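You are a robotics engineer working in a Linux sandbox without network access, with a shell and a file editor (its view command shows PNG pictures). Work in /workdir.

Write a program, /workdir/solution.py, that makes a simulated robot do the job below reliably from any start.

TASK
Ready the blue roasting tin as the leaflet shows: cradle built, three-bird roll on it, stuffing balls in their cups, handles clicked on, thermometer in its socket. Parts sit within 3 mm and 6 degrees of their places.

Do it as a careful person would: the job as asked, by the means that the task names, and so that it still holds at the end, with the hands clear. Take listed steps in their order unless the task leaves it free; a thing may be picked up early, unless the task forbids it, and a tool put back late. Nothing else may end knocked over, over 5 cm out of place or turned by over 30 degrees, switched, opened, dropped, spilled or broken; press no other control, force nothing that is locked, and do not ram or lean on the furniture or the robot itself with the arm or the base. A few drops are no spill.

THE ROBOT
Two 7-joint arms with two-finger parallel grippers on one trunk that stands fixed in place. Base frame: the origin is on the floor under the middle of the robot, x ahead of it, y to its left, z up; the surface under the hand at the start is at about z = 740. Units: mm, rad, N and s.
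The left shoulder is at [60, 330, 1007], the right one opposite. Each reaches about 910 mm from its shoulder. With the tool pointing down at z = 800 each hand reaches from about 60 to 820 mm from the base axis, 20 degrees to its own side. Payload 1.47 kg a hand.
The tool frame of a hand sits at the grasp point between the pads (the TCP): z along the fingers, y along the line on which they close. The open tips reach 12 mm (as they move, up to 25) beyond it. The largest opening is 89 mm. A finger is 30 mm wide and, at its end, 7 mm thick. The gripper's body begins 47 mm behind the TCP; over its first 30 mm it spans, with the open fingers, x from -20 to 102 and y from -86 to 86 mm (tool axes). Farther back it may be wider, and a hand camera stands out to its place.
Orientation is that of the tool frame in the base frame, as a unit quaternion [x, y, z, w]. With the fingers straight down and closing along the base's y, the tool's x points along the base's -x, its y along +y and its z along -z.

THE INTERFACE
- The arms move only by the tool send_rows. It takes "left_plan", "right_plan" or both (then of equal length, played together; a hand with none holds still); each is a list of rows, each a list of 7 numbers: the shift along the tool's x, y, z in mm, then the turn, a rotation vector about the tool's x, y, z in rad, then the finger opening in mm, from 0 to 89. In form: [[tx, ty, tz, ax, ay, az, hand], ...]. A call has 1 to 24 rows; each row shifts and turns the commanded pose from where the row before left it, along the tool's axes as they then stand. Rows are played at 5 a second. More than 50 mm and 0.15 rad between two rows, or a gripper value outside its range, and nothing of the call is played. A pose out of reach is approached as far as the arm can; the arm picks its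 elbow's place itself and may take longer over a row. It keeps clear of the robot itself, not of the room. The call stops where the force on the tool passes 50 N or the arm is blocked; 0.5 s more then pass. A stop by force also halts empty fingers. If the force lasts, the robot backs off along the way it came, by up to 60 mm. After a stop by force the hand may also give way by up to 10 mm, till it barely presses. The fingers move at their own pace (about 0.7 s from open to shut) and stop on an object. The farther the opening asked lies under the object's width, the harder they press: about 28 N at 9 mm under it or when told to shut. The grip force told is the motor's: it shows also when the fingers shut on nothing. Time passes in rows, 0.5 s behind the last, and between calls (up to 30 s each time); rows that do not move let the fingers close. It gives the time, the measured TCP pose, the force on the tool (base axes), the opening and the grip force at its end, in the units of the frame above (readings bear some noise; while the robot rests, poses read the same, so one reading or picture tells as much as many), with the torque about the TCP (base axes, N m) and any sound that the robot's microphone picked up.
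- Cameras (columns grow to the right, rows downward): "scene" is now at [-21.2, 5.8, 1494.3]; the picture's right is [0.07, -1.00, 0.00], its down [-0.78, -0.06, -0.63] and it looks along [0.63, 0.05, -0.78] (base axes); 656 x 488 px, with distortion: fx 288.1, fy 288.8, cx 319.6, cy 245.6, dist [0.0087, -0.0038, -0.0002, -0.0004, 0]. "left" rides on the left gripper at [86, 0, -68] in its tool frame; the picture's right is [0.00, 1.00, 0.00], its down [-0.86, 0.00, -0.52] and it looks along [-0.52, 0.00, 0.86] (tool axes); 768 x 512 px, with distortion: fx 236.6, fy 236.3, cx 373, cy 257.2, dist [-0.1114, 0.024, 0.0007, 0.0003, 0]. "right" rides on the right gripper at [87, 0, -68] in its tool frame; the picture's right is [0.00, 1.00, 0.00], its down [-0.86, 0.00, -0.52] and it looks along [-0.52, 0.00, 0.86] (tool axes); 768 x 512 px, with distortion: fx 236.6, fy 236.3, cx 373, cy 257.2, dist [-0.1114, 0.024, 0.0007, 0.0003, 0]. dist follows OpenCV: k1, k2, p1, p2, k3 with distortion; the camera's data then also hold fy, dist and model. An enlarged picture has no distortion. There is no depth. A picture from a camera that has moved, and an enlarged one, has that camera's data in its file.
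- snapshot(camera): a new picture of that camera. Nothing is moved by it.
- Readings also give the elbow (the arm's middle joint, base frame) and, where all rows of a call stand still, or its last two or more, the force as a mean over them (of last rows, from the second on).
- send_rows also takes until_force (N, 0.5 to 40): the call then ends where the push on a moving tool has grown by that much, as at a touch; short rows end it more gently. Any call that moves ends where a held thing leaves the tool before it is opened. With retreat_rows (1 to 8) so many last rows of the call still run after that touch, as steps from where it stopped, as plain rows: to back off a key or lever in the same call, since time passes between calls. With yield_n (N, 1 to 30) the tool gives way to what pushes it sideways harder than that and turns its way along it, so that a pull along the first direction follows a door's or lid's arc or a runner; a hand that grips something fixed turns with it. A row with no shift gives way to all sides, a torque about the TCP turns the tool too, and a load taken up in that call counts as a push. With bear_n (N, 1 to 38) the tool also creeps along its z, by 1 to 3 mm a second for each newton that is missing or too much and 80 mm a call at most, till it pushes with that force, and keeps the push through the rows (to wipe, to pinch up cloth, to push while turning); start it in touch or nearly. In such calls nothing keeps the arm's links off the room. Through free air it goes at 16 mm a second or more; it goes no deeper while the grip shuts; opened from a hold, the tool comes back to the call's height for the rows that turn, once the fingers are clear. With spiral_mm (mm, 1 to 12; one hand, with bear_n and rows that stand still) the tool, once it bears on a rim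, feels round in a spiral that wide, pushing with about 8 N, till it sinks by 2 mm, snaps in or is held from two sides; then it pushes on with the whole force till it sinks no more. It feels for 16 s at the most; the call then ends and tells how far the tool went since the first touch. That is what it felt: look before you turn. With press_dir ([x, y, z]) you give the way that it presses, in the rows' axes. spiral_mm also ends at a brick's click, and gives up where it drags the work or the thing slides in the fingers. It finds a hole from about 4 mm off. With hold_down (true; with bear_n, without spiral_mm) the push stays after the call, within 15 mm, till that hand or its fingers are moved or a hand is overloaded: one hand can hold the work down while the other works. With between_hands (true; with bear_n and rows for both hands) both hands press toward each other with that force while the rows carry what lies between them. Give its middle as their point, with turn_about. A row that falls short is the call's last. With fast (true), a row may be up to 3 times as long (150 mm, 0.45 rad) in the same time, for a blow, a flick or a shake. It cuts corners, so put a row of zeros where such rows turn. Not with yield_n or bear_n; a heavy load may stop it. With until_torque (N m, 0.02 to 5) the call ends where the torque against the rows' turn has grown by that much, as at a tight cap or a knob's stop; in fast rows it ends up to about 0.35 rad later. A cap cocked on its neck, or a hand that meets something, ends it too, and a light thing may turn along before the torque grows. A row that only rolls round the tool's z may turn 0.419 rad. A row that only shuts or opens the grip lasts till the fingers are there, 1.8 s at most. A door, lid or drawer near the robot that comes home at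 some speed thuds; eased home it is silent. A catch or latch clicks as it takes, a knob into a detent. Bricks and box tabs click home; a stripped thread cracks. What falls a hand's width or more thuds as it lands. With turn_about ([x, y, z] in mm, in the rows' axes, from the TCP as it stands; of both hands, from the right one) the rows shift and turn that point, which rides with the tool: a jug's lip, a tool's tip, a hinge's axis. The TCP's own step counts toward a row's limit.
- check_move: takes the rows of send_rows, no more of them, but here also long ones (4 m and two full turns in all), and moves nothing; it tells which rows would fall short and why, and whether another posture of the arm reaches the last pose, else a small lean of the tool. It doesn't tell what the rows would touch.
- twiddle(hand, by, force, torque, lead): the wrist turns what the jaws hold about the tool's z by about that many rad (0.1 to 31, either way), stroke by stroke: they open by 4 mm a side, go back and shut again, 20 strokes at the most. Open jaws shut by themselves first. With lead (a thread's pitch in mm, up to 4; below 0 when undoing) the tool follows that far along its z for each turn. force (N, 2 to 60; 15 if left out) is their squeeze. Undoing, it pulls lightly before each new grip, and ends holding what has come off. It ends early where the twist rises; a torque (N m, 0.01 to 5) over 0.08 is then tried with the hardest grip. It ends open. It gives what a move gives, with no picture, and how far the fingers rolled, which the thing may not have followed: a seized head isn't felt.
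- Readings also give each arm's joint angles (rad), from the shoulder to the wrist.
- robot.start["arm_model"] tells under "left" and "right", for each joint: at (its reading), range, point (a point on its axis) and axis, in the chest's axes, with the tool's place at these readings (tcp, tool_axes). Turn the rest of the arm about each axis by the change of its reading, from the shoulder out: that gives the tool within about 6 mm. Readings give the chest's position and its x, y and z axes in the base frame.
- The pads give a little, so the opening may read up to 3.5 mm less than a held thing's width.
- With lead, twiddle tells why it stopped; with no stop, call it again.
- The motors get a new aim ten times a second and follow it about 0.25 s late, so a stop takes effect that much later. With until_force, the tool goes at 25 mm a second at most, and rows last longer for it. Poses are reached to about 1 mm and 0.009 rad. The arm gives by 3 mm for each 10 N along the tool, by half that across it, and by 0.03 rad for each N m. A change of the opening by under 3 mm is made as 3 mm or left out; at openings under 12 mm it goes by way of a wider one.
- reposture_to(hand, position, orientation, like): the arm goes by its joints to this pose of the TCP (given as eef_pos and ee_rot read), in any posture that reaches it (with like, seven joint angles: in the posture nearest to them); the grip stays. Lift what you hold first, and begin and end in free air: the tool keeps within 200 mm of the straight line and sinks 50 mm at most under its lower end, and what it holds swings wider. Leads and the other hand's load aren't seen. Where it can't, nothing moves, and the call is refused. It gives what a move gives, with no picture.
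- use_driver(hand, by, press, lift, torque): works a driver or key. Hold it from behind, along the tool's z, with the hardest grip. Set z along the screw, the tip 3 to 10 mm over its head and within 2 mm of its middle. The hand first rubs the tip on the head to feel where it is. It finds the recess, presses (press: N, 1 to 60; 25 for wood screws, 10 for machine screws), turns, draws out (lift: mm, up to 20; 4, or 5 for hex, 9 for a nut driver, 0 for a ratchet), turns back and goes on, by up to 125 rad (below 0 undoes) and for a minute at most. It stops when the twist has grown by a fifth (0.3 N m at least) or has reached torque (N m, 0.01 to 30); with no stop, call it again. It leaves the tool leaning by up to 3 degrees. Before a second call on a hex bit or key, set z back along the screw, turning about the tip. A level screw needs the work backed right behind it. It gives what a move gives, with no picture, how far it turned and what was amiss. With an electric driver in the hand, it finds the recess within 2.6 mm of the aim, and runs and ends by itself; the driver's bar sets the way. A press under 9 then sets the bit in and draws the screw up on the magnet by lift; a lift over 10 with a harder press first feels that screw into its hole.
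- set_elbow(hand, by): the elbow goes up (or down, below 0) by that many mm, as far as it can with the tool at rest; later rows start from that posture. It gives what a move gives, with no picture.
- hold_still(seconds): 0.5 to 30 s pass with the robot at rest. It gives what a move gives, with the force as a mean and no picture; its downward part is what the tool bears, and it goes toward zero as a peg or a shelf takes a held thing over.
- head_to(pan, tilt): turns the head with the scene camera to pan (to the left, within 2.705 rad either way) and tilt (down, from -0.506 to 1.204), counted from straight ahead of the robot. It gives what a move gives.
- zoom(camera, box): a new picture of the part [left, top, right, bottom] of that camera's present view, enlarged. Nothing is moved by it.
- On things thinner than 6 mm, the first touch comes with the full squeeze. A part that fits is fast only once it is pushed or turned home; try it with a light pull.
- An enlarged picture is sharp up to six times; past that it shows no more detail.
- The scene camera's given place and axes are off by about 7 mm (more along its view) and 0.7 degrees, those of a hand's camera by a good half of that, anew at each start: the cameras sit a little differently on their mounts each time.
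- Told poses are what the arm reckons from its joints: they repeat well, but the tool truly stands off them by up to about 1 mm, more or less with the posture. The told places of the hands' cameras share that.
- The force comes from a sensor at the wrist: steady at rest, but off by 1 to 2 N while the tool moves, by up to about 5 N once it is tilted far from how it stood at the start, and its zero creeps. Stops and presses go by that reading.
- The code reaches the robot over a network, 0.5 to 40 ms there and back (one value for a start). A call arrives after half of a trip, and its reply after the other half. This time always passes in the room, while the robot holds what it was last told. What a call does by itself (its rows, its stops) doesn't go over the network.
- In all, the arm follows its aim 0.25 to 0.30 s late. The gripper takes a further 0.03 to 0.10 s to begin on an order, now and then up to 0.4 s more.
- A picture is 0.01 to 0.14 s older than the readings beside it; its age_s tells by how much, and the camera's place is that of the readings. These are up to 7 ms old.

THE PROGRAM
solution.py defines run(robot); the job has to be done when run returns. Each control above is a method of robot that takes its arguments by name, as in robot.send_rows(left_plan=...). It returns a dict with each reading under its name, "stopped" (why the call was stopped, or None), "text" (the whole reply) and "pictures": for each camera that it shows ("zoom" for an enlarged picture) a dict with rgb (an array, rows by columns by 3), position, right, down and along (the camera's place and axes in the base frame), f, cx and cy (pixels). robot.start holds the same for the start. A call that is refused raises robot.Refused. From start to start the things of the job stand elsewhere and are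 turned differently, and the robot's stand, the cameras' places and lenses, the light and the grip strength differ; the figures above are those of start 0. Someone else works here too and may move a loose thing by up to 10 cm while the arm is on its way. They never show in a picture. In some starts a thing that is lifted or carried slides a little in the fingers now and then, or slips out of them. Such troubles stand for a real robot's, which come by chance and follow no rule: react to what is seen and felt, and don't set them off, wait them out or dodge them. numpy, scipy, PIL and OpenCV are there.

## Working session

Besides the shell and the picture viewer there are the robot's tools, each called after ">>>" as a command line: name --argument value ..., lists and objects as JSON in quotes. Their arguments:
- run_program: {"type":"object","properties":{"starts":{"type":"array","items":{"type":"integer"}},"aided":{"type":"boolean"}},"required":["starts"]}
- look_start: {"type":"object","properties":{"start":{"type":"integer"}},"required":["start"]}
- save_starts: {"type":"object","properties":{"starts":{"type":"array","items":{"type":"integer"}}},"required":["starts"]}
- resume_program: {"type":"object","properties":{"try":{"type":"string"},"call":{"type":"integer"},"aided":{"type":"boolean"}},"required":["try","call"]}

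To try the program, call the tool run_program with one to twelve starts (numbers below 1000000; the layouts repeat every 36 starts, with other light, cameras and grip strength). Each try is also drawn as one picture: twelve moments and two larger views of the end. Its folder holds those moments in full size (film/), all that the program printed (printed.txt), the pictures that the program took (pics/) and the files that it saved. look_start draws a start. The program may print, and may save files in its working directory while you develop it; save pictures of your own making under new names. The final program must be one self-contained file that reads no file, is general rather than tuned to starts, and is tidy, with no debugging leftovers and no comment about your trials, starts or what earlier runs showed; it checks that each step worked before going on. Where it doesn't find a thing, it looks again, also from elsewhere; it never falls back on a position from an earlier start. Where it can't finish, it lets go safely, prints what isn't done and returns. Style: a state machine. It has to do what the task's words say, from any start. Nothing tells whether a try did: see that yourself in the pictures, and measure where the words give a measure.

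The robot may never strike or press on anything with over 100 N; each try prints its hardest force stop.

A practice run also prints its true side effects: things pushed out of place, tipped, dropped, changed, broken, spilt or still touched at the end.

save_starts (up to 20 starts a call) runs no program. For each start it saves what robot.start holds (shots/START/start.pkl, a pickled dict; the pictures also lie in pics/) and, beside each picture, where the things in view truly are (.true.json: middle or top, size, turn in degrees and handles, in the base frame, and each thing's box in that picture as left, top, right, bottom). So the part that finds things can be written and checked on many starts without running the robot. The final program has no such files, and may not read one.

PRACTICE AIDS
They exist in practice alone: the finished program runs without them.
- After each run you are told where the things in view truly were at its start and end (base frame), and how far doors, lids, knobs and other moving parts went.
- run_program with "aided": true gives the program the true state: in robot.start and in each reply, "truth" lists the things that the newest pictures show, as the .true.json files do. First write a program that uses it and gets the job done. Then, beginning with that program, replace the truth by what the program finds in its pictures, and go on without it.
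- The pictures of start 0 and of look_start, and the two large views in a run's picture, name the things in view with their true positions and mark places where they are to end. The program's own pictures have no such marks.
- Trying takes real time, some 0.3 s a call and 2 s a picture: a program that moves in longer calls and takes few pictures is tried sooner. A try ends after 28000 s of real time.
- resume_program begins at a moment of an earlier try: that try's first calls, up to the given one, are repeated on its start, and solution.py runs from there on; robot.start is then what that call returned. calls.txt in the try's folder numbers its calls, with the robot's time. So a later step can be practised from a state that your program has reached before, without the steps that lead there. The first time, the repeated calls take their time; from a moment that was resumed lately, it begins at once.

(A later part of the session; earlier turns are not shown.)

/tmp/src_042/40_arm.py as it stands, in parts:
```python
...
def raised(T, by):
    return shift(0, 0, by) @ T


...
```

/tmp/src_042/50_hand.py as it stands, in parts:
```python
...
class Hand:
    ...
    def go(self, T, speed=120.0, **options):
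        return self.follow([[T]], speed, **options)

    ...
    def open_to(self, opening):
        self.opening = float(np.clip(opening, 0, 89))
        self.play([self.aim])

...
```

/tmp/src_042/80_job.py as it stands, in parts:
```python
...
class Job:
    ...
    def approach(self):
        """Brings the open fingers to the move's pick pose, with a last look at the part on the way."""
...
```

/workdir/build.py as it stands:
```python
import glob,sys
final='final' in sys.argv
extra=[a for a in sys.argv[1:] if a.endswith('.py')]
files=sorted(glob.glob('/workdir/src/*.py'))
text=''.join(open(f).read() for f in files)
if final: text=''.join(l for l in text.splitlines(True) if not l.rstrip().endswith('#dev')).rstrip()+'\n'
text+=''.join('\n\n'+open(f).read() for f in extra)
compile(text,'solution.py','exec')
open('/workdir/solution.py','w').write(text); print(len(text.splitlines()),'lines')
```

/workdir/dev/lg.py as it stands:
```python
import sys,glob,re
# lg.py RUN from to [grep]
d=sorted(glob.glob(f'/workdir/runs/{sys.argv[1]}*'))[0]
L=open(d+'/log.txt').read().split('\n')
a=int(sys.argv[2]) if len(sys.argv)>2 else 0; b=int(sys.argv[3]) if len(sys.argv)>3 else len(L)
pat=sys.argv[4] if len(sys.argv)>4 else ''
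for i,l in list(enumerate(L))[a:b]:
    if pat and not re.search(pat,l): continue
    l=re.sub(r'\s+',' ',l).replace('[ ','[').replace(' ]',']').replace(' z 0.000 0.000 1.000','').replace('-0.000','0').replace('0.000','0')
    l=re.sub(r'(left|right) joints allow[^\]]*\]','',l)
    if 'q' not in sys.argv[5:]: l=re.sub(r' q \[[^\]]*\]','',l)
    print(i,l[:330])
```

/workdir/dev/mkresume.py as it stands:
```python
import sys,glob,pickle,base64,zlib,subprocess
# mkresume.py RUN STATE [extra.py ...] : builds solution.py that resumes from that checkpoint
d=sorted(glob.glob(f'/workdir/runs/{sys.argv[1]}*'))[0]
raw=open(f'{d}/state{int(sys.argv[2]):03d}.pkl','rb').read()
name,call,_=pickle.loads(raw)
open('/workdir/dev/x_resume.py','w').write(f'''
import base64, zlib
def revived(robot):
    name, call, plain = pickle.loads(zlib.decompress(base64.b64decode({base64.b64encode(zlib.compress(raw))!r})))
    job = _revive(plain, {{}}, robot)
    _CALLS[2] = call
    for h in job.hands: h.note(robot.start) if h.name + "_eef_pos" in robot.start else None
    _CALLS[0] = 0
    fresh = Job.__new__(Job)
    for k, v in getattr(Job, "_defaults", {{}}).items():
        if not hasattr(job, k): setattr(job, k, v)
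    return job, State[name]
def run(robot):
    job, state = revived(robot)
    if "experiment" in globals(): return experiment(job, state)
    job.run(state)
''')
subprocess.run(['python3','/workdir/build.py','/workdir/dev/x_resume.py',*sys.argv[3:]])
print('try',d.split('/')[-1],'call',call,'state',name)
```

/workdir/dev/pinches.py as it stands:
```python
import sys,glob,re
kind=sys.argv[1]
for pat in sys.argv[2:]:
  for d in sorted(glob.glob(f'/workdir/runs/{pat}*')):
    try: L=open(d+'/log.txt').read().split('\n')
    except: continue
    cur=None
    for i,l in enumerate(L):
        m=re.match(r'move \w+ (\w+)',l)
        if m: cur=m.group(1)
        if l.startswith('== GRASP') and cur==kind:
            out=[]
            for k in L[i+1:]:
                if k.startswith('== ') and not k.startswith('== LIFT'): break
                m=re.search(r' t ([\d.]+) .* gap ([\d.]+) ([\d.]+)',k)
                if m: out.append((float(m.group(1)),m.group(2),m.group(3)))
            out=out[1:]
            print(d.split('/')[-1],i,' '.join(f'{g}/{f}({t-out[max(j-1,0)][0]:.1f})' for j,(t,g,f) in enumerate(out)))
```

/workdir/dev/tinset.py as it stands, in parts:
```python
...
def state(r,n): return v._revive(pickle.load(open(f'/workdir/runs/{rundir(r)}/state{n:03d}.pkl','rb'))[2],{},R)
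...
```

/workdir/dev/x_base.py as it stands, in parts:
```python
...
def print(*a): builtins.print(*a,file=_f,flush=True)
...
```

```bash
cd /workdir; n=$(grep -n "^move .* roll" runs/042_start14/log.txt | head -1 | cut -d: -f1); python3 dev/lg.py 042_start14 $((n-1)) 99999 '' | grep -v -E 'checkpoint|^[0-9]+ play|zoom|in view|found' | sed -E 's/ M \[[^]]*\]//; s/ e \[[^]]*\]//' | cut -c1-200 | grep -v -E 'gap (88|89)\.' | head -120
```

```text
799 move right roll (680.1 -239.9 786.0 yaw 89.9 z 0 0 -1.000) -> (614.8 59.8 817.1 yaw 89.8 z 0 0 -1.000) True
800 == AIM
802  l t 489.4 [520.11 199.6 1099.94] F [0. 0. -0.2] gap 15.9 0.1 
803  l t 491.1 [230.01 360.3 1200.24] F [-0.1 0. 0.] gap 15.9 0.1 
806  r t 495.6 [616.96 -218.85 985.58] F [0.4 0.6 0.3] gap 69.9 0.0 
808  r t 498.2 [724.8 -240.12 856.28] F [0.5 0.6 0.5] gap 69.9 0.1 
811  r t 500.0 [679.9 -240.42 856.28] F [0.4 0.6 0.4] gap 69.9 0.0 
813  fit roll (679.4 -239.5 772.2 yaw 90.2 z 0 0.015 1.000) moved [0.37 0.66 -0.13 -0. 0.86 0.28] proof 0.74
814  fit roll (679.4 -239.6 772.1 yaw 90.3 z 0 0.018 1.000) moved [0.3 0.69 -0.2 0. 1.05 0.33] proof 0.74
815 == GRASP
817  r t 502.5 [679.5 -238.22 817.78] F [0.2 0.5 0.3] gap 69.9 0.1 
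819  fit roll (679.5 -239.0 772.2 yaw 90.0 z 0 0.015 1.000) moved [0.45 -0.11 0. -0. 0. -0.21] proof 0.73
821  r t 505.5 [679.5 -239.12 786.38] F [0.5 0.7 0.5] gap 69.9 0.1 
823  r t 507.7 [679.8 -239.12 785.48] F [1. 0.6 0.1] gap 45.9 2.8 stopped in row 1 (right hand): the held thing left the tool; the commanded pose is now the measured one 
825  r t 508.4 [679.8 -239.12 785.48] F [0.6 0.5 0.] gap 45.6 1.9 
827  r t 509.8 [679.9 -239.12 785.48] F [1.2 0.6 -0.4] gap 49.2 1.8 
829  r t 511.2 [679.6 -239.22 784.88] F [1.3 0.8 0.1] gap 45.9 9.5 stopped in row 1 (right hand): the held thing left the tool; the commanded pose is now the measured one 
831  r t 512.4 [679.6 -239.22 784.38] F [1.1 0.5 0.] gap 45.6 8.2 stopped in row 1 (right hand): the held thing left the tool; the commanded pose is now the measured one 
832 held [-0.08 -0.21 -1.49 -0.48 -0.21 0.12]
834  fit squashed roll (679.6 -240.3 771.8 yaw 90.6 z 0 -0.001 1.000) moved [-0.7 0.11 -0.46 0. -0.95 0.26] proof 0.78
835  in hand [-1.01 -0.23 -1.03 -0.48 0.74 -0.15]
836 == LIFT
838  r t 514.7 [679.8 -239.82 830.88] F [0.4 0.7 -4.1] gap 43.5 3.4 stopped in row 6 (right hand): the held thing left the tool; the commanded pose is now the measured one 
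839 SETBACK the roll didn't come up
840 == RECOVER
843  r t 517.9 [678.8 -240.12 869.08] F [0.5 0.6 0.4] gap 42.3 0.0 
844 == SURVEY
846  r t 521.8 [601.15 -220.94 987.08] F [0.3 0.4 0.] gap 42.3 0.0 
848  r t 524.8 [521.08 -201.1 1101.28] F [0.3 0.5 0.1] gap 42.3 0.1 
849  r t 526.6 [259.88 -450.2 1169.68] F [0.4 0.6 0.3] gap 42.3 0.0 
856 leaflet (833.4 90.5 740.0 yaw 0.1) 0.89
869 == CARRY
871  r t 529.9 [519.68 -199.1 1098.98] F [0.4 0.4 0.1] gap 42.3 0.1 
873  r t 533.1 [564.66 -76.85 988.38] F [0.3 0.5 0.3] gap 42.3 0.1 
875  r t 536.3 [614.8 59.62 864.98] F [0.5 0.4 0.] gap 42.3 0.1 
877  fit tin (615.0 60.0 740.4 yaw -89.8 z 0 -0.001 1.000) moved [-0.22 0.08 0.36 -0.02 0.05 -0.02] proof 0.79
878 SETBACK the roll has slipped out of the fingers
879 == RECOVER
881 LOST roll
883  r t 539.0 [615. 59.12 904.48] F [0.5 0.7 0.] gap 42.3 0.1 
884 == INSPECT
887  r t 541.6 [607.35 70.84 915.38] F [0.4 0.6 0.2] gap 42.3 0.1 
889  r t 544.2 [598.28 82. 926.58] F [0.4 0.6 0.1] gap 42.3 0.1 
891  r t 546.8 [591.06 92.85 936.18] F [0.6 0.7 0.1] gap 42.3 0.1 
894  r t 548.6 [634.47 22.64 917.28] F [0.5 0.6 0.1] gap 42.3 0.1 
896  fit tin (615.3 59.9 739.8 yaw -89.9) moved [0.04 0.41 -0.16 -0.01 -0.02 -0.02] proof 0.74
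897 == CHOOSE
899 == SEARCH
915 searching [614.8 59.62 740.] [104, 105, 106]
916  fit ball (537.3 -142.5 760.6 yaw 0.0) moved [0.18 0.78 1.25 0. 0. 0.] proof 1.0
917  fit ball (351.1 -39.8 754.0 yaw 0.0) moved [0.31 -1.04 -1.34 0. 0. 0.] proof 1.0
918  fit ball (412.6 102.0 755.0 yaw 0.0) moved [0.14 -0.81 -0.33 0. 0. 0.] proof 1.0
919  fit handle (468.3 138.9 747.5 yaw 92.8 z -0.006 0 1.000) moved [-0.69 0.9 0.01 -0.36 0.03 0.12] proof 0.89
920  fit thermometer (760.3 42.9 758.6 yaw -35.1 z -0.844 0.535 -0.036) moved [0.4 -0.78 -0.23 -0.41 0.08 0.] proof 0.56
921 strays roll []
922 == CHOOSE
924 == SEARCH
942 searching [615.1 59.88 740.] [107, 108, 109]
943  fit ball (537.3 -142.7 759.5 yaw 0.0) moved [-0.03 -0.17 -1.09 0. 0. 0.] proof 1.0
944  fit ball (351.4 -39.3 754.6 yaw 0.0) moved [0.31 0.45 0.62 0. 0. 0.] proof 1.0
945  fit ball (409.9 -118.1 754.1 yaw 0.0) moved [-0.75 -0.9 -1.16 0. 0. 0.] proof 1.0
946  fit ball (413.1 101.9 755.5 yaw 0.0) moved [0.47 -0.05 0.52 0. 0. 0.] proof 1.0
947  fit handle (467.7 138.9 746.7 yaw 92.7 z -0.010 -0.001 1.000) moved [-0.03 0.61 -0.76 -0.25 -0.06 -0.03] proof 0.89
948  fit thermometer (759.8 42.9 759.4 yaw -34.9 z -0.843 0.537 -0.038) moved [-0.76 0.24 0.36 0.08 0.11 -0.] proof 0.56
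949 strays roll []
950 == CHOOSE
952 SETBACK a roll is not in sight
953 == RECOVER
955 == SURVEY
965 leaflet (833.4 90.5 740.0 yaw 0.1) 0.89
978 roll meat [0.5]
980 == CHOOSE
982 move right roll (706.7 -240.2 785.8 yaw 90.3 z -0.001 0.174 -0.985) -> (615.1 57.5 816.9 yaw 90.2 z 0 0.174 -0.985) True
983 == AIM
986  r t 597.0 [635.45 -226.04 977.28] F [0.3 0.5 -0.1] gap 69.9 0.0 
988  r t 599.5 [751.5 -251.82 854.79] F [0.2 0.4 0.2] gap 69.9 0.0 
991  r t 601.4 [706.3 -252.32 854.99] F [0.3 0.4 -0.1] gap 69.9 0.0 
993  fit roll (712.5 -239.6 767.9 yaw 90.3 z 0 0.006 1.000) moved [-1.87 -5.84 -4.41 -0. 0.37 -0.01] proof 0.72
994  fit roll (712.5 -239.8 767.6 yaw 90.3 z 0 0.010 1.000) moved [-2. -5.78 -4.68 -0. 0.57 0.04] proof 0.72
995 == GRASP
997  r t 604.0 [712.6 -247.22 812.59] F [0.5 0.6 0.1] gap 69.9 0.1 
999  fit roll (713.0 -237.3 767.9 yaw 90.2 z 0 0.006 1.000) moved [2.35 -0.47 -0. 0. 0. -0.12] proof 0.66
1001  r t 607.0 [711.9 -241.42 781.69] F [0.3 0.5 0.2] gap 69.9 0.1 
1003  r t 607.9 [711.9 -241.52 782.89] F [-0.4 0.1 2.4] gap 45.3 8.8 
1005  r t 608.8 [712.4 -241.62 781.29] F [-0.5 0.1 0.5] gap 46.5 7.9 stopped in row 1 (right hand): the held thing left the tool; the commanded pose is now the measured one 
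1007  r t 609.9 [712.7 -241.52 781.49] F [0.1 0.3 0.5] gap 46.5 6.0 stopped in row 1 (right hand): the held thing left the tool; the commanded pose is now the measured one 
1008 held [-0.42 -0.17 0.02 -0.06 0.15 0.04]
1010  fit squashed roll (712.7 -240.0 764.9 yaw 90.2 z -0.002 0 1.000) moved [-0.49 0.17 -2.91 0. -0.28 -0.09] proof 0.55
1011  in hand [-1.47 -0.19 2.8 -0.08 0.42 0.13]
1012 == LIFT
1014  r t 612.6 [712. -241.32 828.89] F [0.3 0.6 -4.] gap 45.3 3.3 stopped in row 6 (right hand): the held thing left the tool; the commanded pose is now the measured one 
1015 SETBACK the roll didn't come up
1016 == RECOVER
1019  r t 615.0 [711.5 -241.62 870.99] F [0.2 0.5 0.] gap 44.1 0.0 
1020 == SURVEY
1022  r t 618.0 [615.65 -220.54 986.08] F [0.3 0.5 0.] gap 44.1 0.1 
1024  r t 621.0 [519.58 -200. 1100.78] F [0.3 0.7 0.2] gap 44.1 0.0 
1025  r t 623.5 [260.78 -449.4 1170.48] F [0.4 0.5 0.1] gap 44.1 0.1 
1032 leaflet (833.4 90.6 740.0 yaw 0.1) 0.89
1045 == CARRY
1047  r t 627.5 [519.68 -201. 1100.58] F [0.4 0.6 0.] gap 44.1 0.1 
1049  r t 631.5 [566.15 -70.74 983.39] F [0.2 0.3 0.1] gap 44.1 0.0 
1051  r t 634.7 [611.7 57.88 866.89] F [-0.1 0.5 0.5] gap 44.1 0.1 
1053  fit tin (614.9 60.1 740.0 yaw -89.8 z -0.001 0 1.000) moved [-0.19 -0.15 0.01 0.07 0. 0.02] proof 0.81
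1054 SETBACK the roll has slipped out of the fingers
1055 == RECOVER
1057 LOST roll
1059  r t 637.4 [611.5 56.98 905.79] F [0.1 0.4 0.] gap 44.1 0.1 
1060 == INSPECT
1063  r t 639.7 [600.83 75.27 921.19] F [0.5 0.6 0.] gap 44.1 0.0 
1065  r t 641.9 [590.86 91.95 935.88] F [0.2 0.7 -0.1] gap 44.1 0.1 
1068  r t 643.7 [634.97 22.64 917.08] F [0.3 0.7 0.3] gap 44.1 0.1 
1070  fit tin (615.3 59.9 740.0 yaw -89.9 z -0.001 0.001 1.000) moved [0.08 0.28 -0.04 0.03 -0.04 -0.02] proof 0.74
1071 == CHOOSE
1073 == SEARCH
1089 searching [611.7 57.88 740.] [129, 130, 131]
1090  fit ball (537.6 -142.9 760.5 yaw 0.0) moved [0.29 -0.2 1.04 0. 0. 0.] proof 1.0
1091  fit ball (413.1 102.0 755.5 yaw 0.0) moved [0.01 0.04 0.02 0. 0. 0.] proof 1.0
1092  fit handle (468.1 138.8 747.4 yaw 92.8 z -0.014 0.001 1.000) moved [-0.12 -0.46 0.67 -0.22 0.11 0.04] proof 0.88
1093  fit thermometer (760.1 43.0 759.1 yaw -34.8 z -0.844 0.535 -0.040) moved [0.3 -0.27 -0.19 -0.12 0.11 -0.] proof 0.55
```

View /workdir/runs/042_start14/film.png

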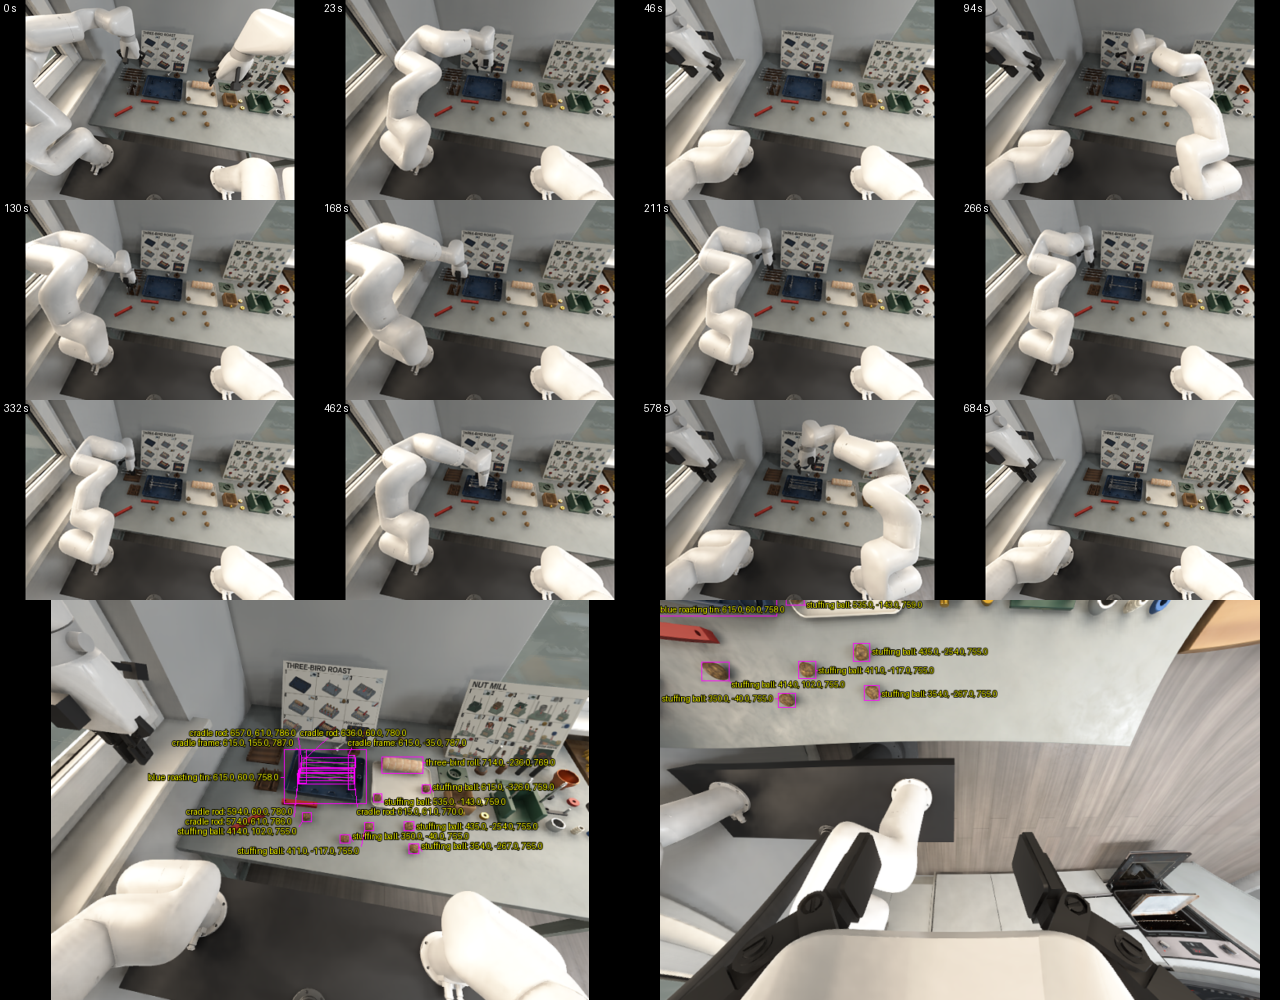

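```bash
cd /workdir; python3 dev/pinches.py roll 01 02 03 042 | cut -c1-150 | sed 's/_start/ s/' | awk '{printf "%s %s:", $1,$2; for(i=5;i<=NF;i++) printf " %s",$i; print ""}' | sed -E 's/\([0-9.]+\)//g' | awk '{printf "%-62s", substr($0,1,61); if(NR%3==0) print ""}'; echo; grep -l "broken" runs/*/*.txt 2>/dev/null | head; ls runs/042_start14
```

```text
010 s0: 54.8/2.7 54.0/0.1                                     011 s0: 53.1/2.7 56.7/0.9 50.0/3.3 70.8/0.1 70.8/0.0          014 s0: 48.1/5.0 47.7/4.0                                     
015 s0: 48.1/4.9 47.7/4.5                                     022 s0: 48.3/4.6 48.1/3.7                                     022 s0: 47.7/5.1 47.7/4.5                                     
023 s3: 70.7/0.0 48.9/5.8 48.4/4.2                            023 s5: 48.0/5.2 47.5/4.7                                     024 s0: 48.1/5.2 47.7/4.2                                     
024 s0: 48.1/4.9 47.7/4.4                                     024 s10: 48.0/5.9 47.7/4.8                                    024 s10: 48.3/5.2 48.0/3.4                                    
024 s10: 48.0/5.0 47.7/4.3                                    024 s10: 48.3/5.7 48.0/3.9                                    024 s12: 48.0/5.0 47.6/3.8                                    
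024 s13: 48.0/5.5 47.6/4.0                                    024 s2: 48.1/6.1 47.6/4.1                                     024 s4: 69.9/0.0 48.0/5.2 47.6/4.0                            
024 s6: 48.0/5.2 47.5/4.4                                     024 s7: 48.0/5.8 48.0/5.0                                     024 s8: 48.1/4.8 47.6/4.3                                     
026 s11: 48.1/5.2 47.7/4.4                                    026 s13: 48.0/5.0 47.6/4.6                                    026 s3: 48.4/6.4 47.6/4.8                                     
026 s4: 69.9/0.0 48.0/4.8 47.6/4.2                            027 s0: 47.7/5.1 48.1/4.8 47.7/4.4                            027 s1: 48.8/5.4 48.8/5.6 48.5/4.4                            
027 s11: 48.1/5.5 48.1/4.7 47.7/4.2                           027 s12: 48.0/5.1 48.0/5.7 47.6/4.0                           027 s15: 48.1/4.9 48.1/4.4 47.7/4.1                           
027 s16: 48.4/6.0 48.4/5.8 48.0/4.8                           027 s16: 47.7/5.4 47.7/5.0 47.1/4.4                           027 s17: 48.5/6.2 48.5/5.9 48.0/4.8                           
027 s2: 47.6/5.1 47.6/4.8 47.6/3.7                            027 s5: 48.0/5.3 48.0/4.9 47.5/4.2                            027 s6: 48.0/5.2 47.5/5.0 47.5/4.3                            
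027 s8: 48.1/5.6 48.1/5.3 47.6/4.3                            027 s9: 48.1/4.9 48.1/4.4 47.6/4.2                            030 s10: 48.0/6.2 48.0/5.1 47.7/4.6                           
030 s12: 48.0/4.9 48.0/5.1 47.6/4.3                           030 s13: 48.0/4.7 48.0/4.5 47.6/4.0                           030 s14: 47.7/5.2 48.0/5.4 47.7/4.1                           
030 s15: 48.1/5.0 48.1/4.6 47.7/4.2                           030 s3: 48.4/6.0 48.4/6.2 48.1/4.9                            030 s4: 69.9/0.0 48.0/4.6 48.0/4.6 47.6/3.9                   
030 s7: 47.2/7.0 48.0/5.2 48.0/5.3                            030 s7: 42.8/14.1 54.3/0.1 58.8/1.7 42.4/0.0 46.8/3.3 46.4/2. 030 s8: 48.1/5.6 48.1/5.0 47.6/4.0                            
030 s9: 48.1/5.6 48.1/4.9 47.6/3.7                            042 s10: 47.2/6.1 47.2/6.0 47.2/5.7                           042 s13: 46.8/6.6 46.8/7.2 46.3/5.2                           
042 s14: 45.9/2.8 45.6/1.9 49.2/1.8 45.9/9.5 45.6/8.2 43.5/3. 042 s14: 45.3/8.8 46.5/7.9 46.5/6.0 45.3/3.3                  042 s15: 47.7/6.3 47.7/5.7 47.2/5.2                           
042 s3: 47.6/6.6 47.6/5.9 47.3/5.3                            042 s4: 69.9/0.0 47.2/6.0 47.2/6.4 46.8/5.5                   042 s6: 47.2/6.2 47.2/5.6 44.9/0.0                            
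042 s6: 47.2/6.2 47.2/5.5 46.8/4.8                            042 s8: 47.1/5.5 47.1/6.1 46.7/4.7                            
calls.txt
film
film.png
fits.pkl
log.txt
pics
printed.txt
searches.pkl
solution.py
state000.pkl
state001.pkl
state002.pkl
state003.pkl
state004.pkl
state005.pkl
state006.pkl
state007.pkl
state008.pkl
state009.pkl
state010.pkl
state011.pkl
state012.pkl
state013.pkl
state014.pkl
state015.pkl
state016.pkl
state017.pkl
state018.pkl
state019.pkl
state020.pkl
state021.pkl
state022.pkl
state023.pkl
state024.pkl
state025.pkl
state026.pkl
state027.pkl
state028.pkl
state029.pkl
state030.pkl
state031.pkl
state032.pkl
state033.pkl
state034.pkl
state035.pkl
state036.pkl
state037.pkl
state038.pkl
state039.pkl
state040.pkl
state041.pkl
state042.pkl
state043.pkl
state044.pkl
state045.pkl
state046.pkl
state047.pkl
state048.pkl
state049.pkl
state050.pkl
state051.pkl
state052.pkl
```

```bash
cd /workdir; sed -n 820,840p runs/042_start14/log.txt | cut -c1-260 | sed -E 's/ q \[[^]]*\]//' | grep -v '^play'; grep -n "checkpoint" runs/042_start14/log.txt | awk -F: '$1>770 && $1<845'; sed -n 283,292p runs/042_start14/calls.txt | cut -c1-200; cat dev/x_pinch.py dev/x_roll.py | head -70
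```

```text
  fit roll (679.5 -239.0 772.2 yaw 90.0 z -0.000 0.015 1.000) moved [ 0.45 -0.11  0.   -0.    0.   -0.21] proof 0.73
    r t 505.5 [ 679.5  -239.12  786.38] e [ 0.15  0.1  -0.51  0.08  0.13 -0.27] F [0.5 0.7 0.5] M [-0.12  0.07  0.01] gap 69.9 0.1  
    r t 507.7 [ 679.8  -239.12  785.48] e [ 0.16  0.4   0.39  0.24  0.13 -0.19] F [1.  0.6 0.1] M [-0.09  0.08  0.01] gap 45.9 2.8 stopped in row 1 (right hand): the held thing left the tool; the commanded pose i
    r t 508.4 [ 679.8  -239.12  785.48] e [ 0.16  0.4   0.39  0.24  0.13 -0.19] F [0.6 0.5 0. ] M [-0.09  0.1  -0.01] gap 45.6 1.9  
    r t 509.8 [ 679.9  -239.12  785.48] e [ 0.16  0.5   0.39  0.24  0.13 -0.19] F [ 1.2  0.6 -0.4] M [-0.09  0.08  0.01] gap 49.2 1.8  
    r t 511.2 [ 679.6  -239.22  784.88] e [ 0.07  0.2   0.99  0.4   0.13 -0.11] F [1.3 0.8 0.1] M [-0.08  0.05 -0.02] gap 45.9 9.5 stopped in row 1 (right hand): the held thing left the tool; the commanded pose i
    r t 512.4 [ 679.6  -239.22  784.38] e [ 0.08  0.2   1.48  0.48  0.21 -0.12] F [1.1 0.5 0. ] M [-0.12  0.02  0.  ] gap 45.6 8.2 stopped in row 1 (right hand): the held thing left the tool; the commanded pose i
held [-0.08 -0.21 -1.49 -0.48 -0.21  0.12]
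    zoom 94 [94, 120, 614, 466]
  fit squashed roll (679.6 -240.3 771.8 yaw 90.6 z 0.000 -0.001 1.000) moved [-0.7   0.11 -0.46  0.   -0.95  0.26] proof 0.78
  in hand [-1.01 -0.23 -1.03 -0.48  0.74 -0.15]
== LIFT
    r t 514.7 [ 679.8  -239.82  830.88] e [-0.49  0.33  4.5   0.56  0.13 -0.2 ] F [ 0.4  0.7 -4.1] M [-0.11  0.07 -0.01] gap 43.5 3.4 stopped in row 6 (right hand): the held thing left the tool; the commanded pos
SETBACK the roll didn't come up
799:checkpoint 34 call 280
842:checkpoint 35 call 298
283 493.0 s reposture_to
284 495.6 s send_rows
285 498.2 s send_rows
286 498.2 s zoom
287 500.0 s send_rows
288 500.1 s zoom
289 502.5 s send_rows
290 502.5 s zoom
291 505.5 s send_rows
292 507.7 s send_rows
def run(robot):
    job = Job(robot)
    job.start(); job.calibrate(); job.survey()
    world = job.world
    for step in world.steps[:4]:
        for place in step: place.part = Thing(place.kind, world.tin.pose @ place.pose)
    job.move = plan_step(world, job.hands, [t for t in world.loose if t.kind is ROLL], world.due())
    job.aim(); job.approach()
    hand, out = job.hand, []
    def read(r): return (r.get('t'), r.get(hand.name + '_finger_gap'), r.get(hand.name + '_gripper_force'))
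    def rows(*gs, dz=0.0, **kw):
        return read(robot.send_rows(**{hand.name + "_plan": [[0, 0, dz, 0, 0, 0, g] for i, g in enumerate(gs)]}, **kw))
    for k in range(50):
        out.append(('45', [rows(70.5), rows(45), rows(45)]))
    pickle.dump(out, open('grip.pkl', 'wb'))
    rows(70.5)
def experiment(job, state):
    for _ in range(2): state = getattr(job, state.name.lower())()
    h = job.hand
    job.approach()
    pts = round_about(job.move.thing, 10)
    h.wait(1.0); f0 = h.force.copy()
    for o in (48, 45, 42, 39):
        h.open_to(o); a = (h.gap, h.squeeze); h.wait(1.0); b = h.squeeze; h.wait(0.5)
        print(o, a, h.gap, b, h.squeeze, h.force - f0)
        if h.squeeze > 5.3: break
    h.picture(pts)
    h.open_to(70); h.go(raised(h.aim, 70)); h.picture(pts)
    job.world.due().part = job.move.thing; job.world.loose.remove(job.move.thing)
    state = State.CHOOSE
    for _ in range(2): state = getattr(job, state.name.lower())()
    h = job.hand
    job.approach()
    pts = round_about(job.move.thing, 10)
    h.wait(1.0); f0 = h.force.copy(); h.picture(pts)
    for o in (34, 31, 28, 25, 22):
        h.open_to(o); a = (h.gap, h.squeeze); h.wait(1.0); b = h.squeeze; h.wait(0.5)
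        print(o, a, h.gap, b, h.squeeze, h.force - f0)
        if h.squeeze > 4: break
    h.picture(pts)
    h.go(raised(h.aim, 12), 30); h.wait(1.0); print("up", h.gap, h.squeeze, h.force - f0, h.stopped)
    h.picture(pts)
    h.go(raised(h.aim, -12), 30)
    h.open_to(42); h.picture(pts); h.go(raised(h.aim, 70))
```

```bash
cd /workdir; cat > dev/x_roll2.py <<'EOF'
def experiment(job, state):
    for _ in range(2): state = getattr(job, state.name.lower())()
    h = job.hand
    job.approach()
    def step(o):
        h.open_to(o); return "%.1f>%.1f/%.1f%s" % (o, h.gap, h.squeeze, "!" if h.stopped else "")
    for k in range(6):
        out = [step(o) for o in (57, 53.5, 49.5, 46, 46)]
        h.go(raised(h.aim, 30), 60); out.append("up %.1f/%.1f Fz %.1f%s" % (h.gap, h.squeeze, h.force[2], "!" if h.stopped else ""))
        h.go(job.move.pick, 30); out.append(step(70))
        print(" ".join(out))
    h.go(raised(h.aim, 70))
EOF
python3 dev/mkresume.py 042_start14 34 dev/x_roll2.py
```

```text
2496 lines
try 042_start14 call 280 state CHOOSE
```

>>> resume_program --try "042_start14" --call 280

```text
start 14: the program ran to its end; ended at 572 s after 60 calls; force stops 0; side effects: roast roll broken; picture: runs/043_start14/film.png
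truly, at the start (base frame, mm): blue roasting tin middle [615.0, 60.0, 758.0], turned -90.0 degrees; cradle frame middle [558.0, 309.0, 791.0], turned -89.0 degrees; cradle frame middle [559.0, 261.0, 791.0], turned -89.0 degrees; cradle rod middle [659.0, 336.0, 759.0], turned -89.0 degrees; cradle rod middle [691.0, 337.0, 759.0], turned -89.0 degrees; cradle rod middle [723.0, 337.0, 759.0], turned -89.0 degrees; cradle rod middle [755.0, 338.0, 759.0], turned -89.0 degrees; cradle rod middle [787.0, 338.0, 759.0], turned -89.0 degrees; three-bird roll middle [679.0, -240.0, 772.0], turned -90.0 degrees; stuffing ball middle [535.0, -143.0, 759.0], turned -129.0 degrees; stuffing ball middle [354.0, -267.0, 755.0], turned -70.0 degrees; stuffing ball middle [350.0, -40.0, 755.0], turned -55.0 degrees; stuffing ball middle [411.0, -117.0, 755.0], turned 7.0 degrees; stuffing ball middle [414.0, 102.0, 755.0], turned 24.0 degrees; stuffing ball middle [435.0, -254.0, 755.0], turned -151.0 degrees; stuffing ball middle [615.0, -326.0, 759.0], turned 88.0 degrees
truly, at the end (base frame, mm): blue roasting tin middle [615.0, 60.0, 758.0], turned -90.0 degrees; cradle frame middle [615.0, -35.0, 787.0], turned -90.0 degrees; cradle frame middle [615.0, 155.0, 787.0], turned -90.0 degrees; cradle rod middle [615.0, 61.0, 770.0], turned 90.0 degrees; cradle rod middle [636.0, 60.0, 780.0], turned 90.0 degrees; cradle rod middle [594.0, 60.0, 780.0], turned 90.0 degrees; cradle rod middle [657.0, 61.0, 786.0], turned 90.0 degrees; cradle rod middle [574.0, 61.0, 786.0], turned 90.0 degrees; three-bird roll middle [704.0, -241.0, 768.0], turned -90.0 degrees; stuffing ball middle [535.0, -143.0, 759.0], turned -129.0 degrees; stuffing ball middle [354.0, -267.0, 755.0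], turned -70.0 degrees; stuffing ball middle [350.0, -40.0, 755.0], turned -55.0 degrees; stuffing ball middle [411.0, -117.0, 755.0], turned 7.0 degrees; stuffing ball middle [414.0, 102.0, 755.0], turned 24.0 degrees; stuffing ball middle [435.0, -254.0, 755.0], turned -151.0 degrees; stuffing ball middle [615.0, -326.0, 759.0], turned 88.0 degrees
57.0>57.3/0.2 53.5>54.3/2.2 49.5>48.0/5.0 46.0>47.1/6.5 46.0>47.1/6.3 up 46.8/4.8 Fz -3.9 70.0>69.9/0.0
57.0>56.7/0.0 53.5>52.8/2.6 49.5>48.3/3.7 46.0>45.6/20.5 46.0>49.2/2.9! up 45.9/0.1 Fz 0.5! 70.0>70.5/0.0
57.0>57.3/0.0 53.5>53.7/0.7 49.5>49.2/2.4 46.0>49.5/2.4! 46.0>45.3/3.1 up 44.1/0.0 Fz 0.2! 70.0>69.6/0.0
57.0>56.4/0.1 53.5>53.7/0.0 49.5>49.2/2.6 46.0>47.7/5.3! 46.0>46.5/2.7 up 45.6/0.1 Fz 0.7! 70.0>69.9/0.1
57.0>57.3/0.1 53.5>53.1/0.5 49.5>49.5/1.4! 46.0>49.5/2.0! 46.0>47.1/7.7 up 45.9/0.0 Fz 0.1! 70.0>72.3/2.0
57.0>59.1/0.4 53.5>55.5/0.8 49.5>52.5/1.4 46.0>49.2/1.8 46.0>49.2/2.3 up 46.8/1.0 Fz 2.7 70.0>72.3/1.1
```

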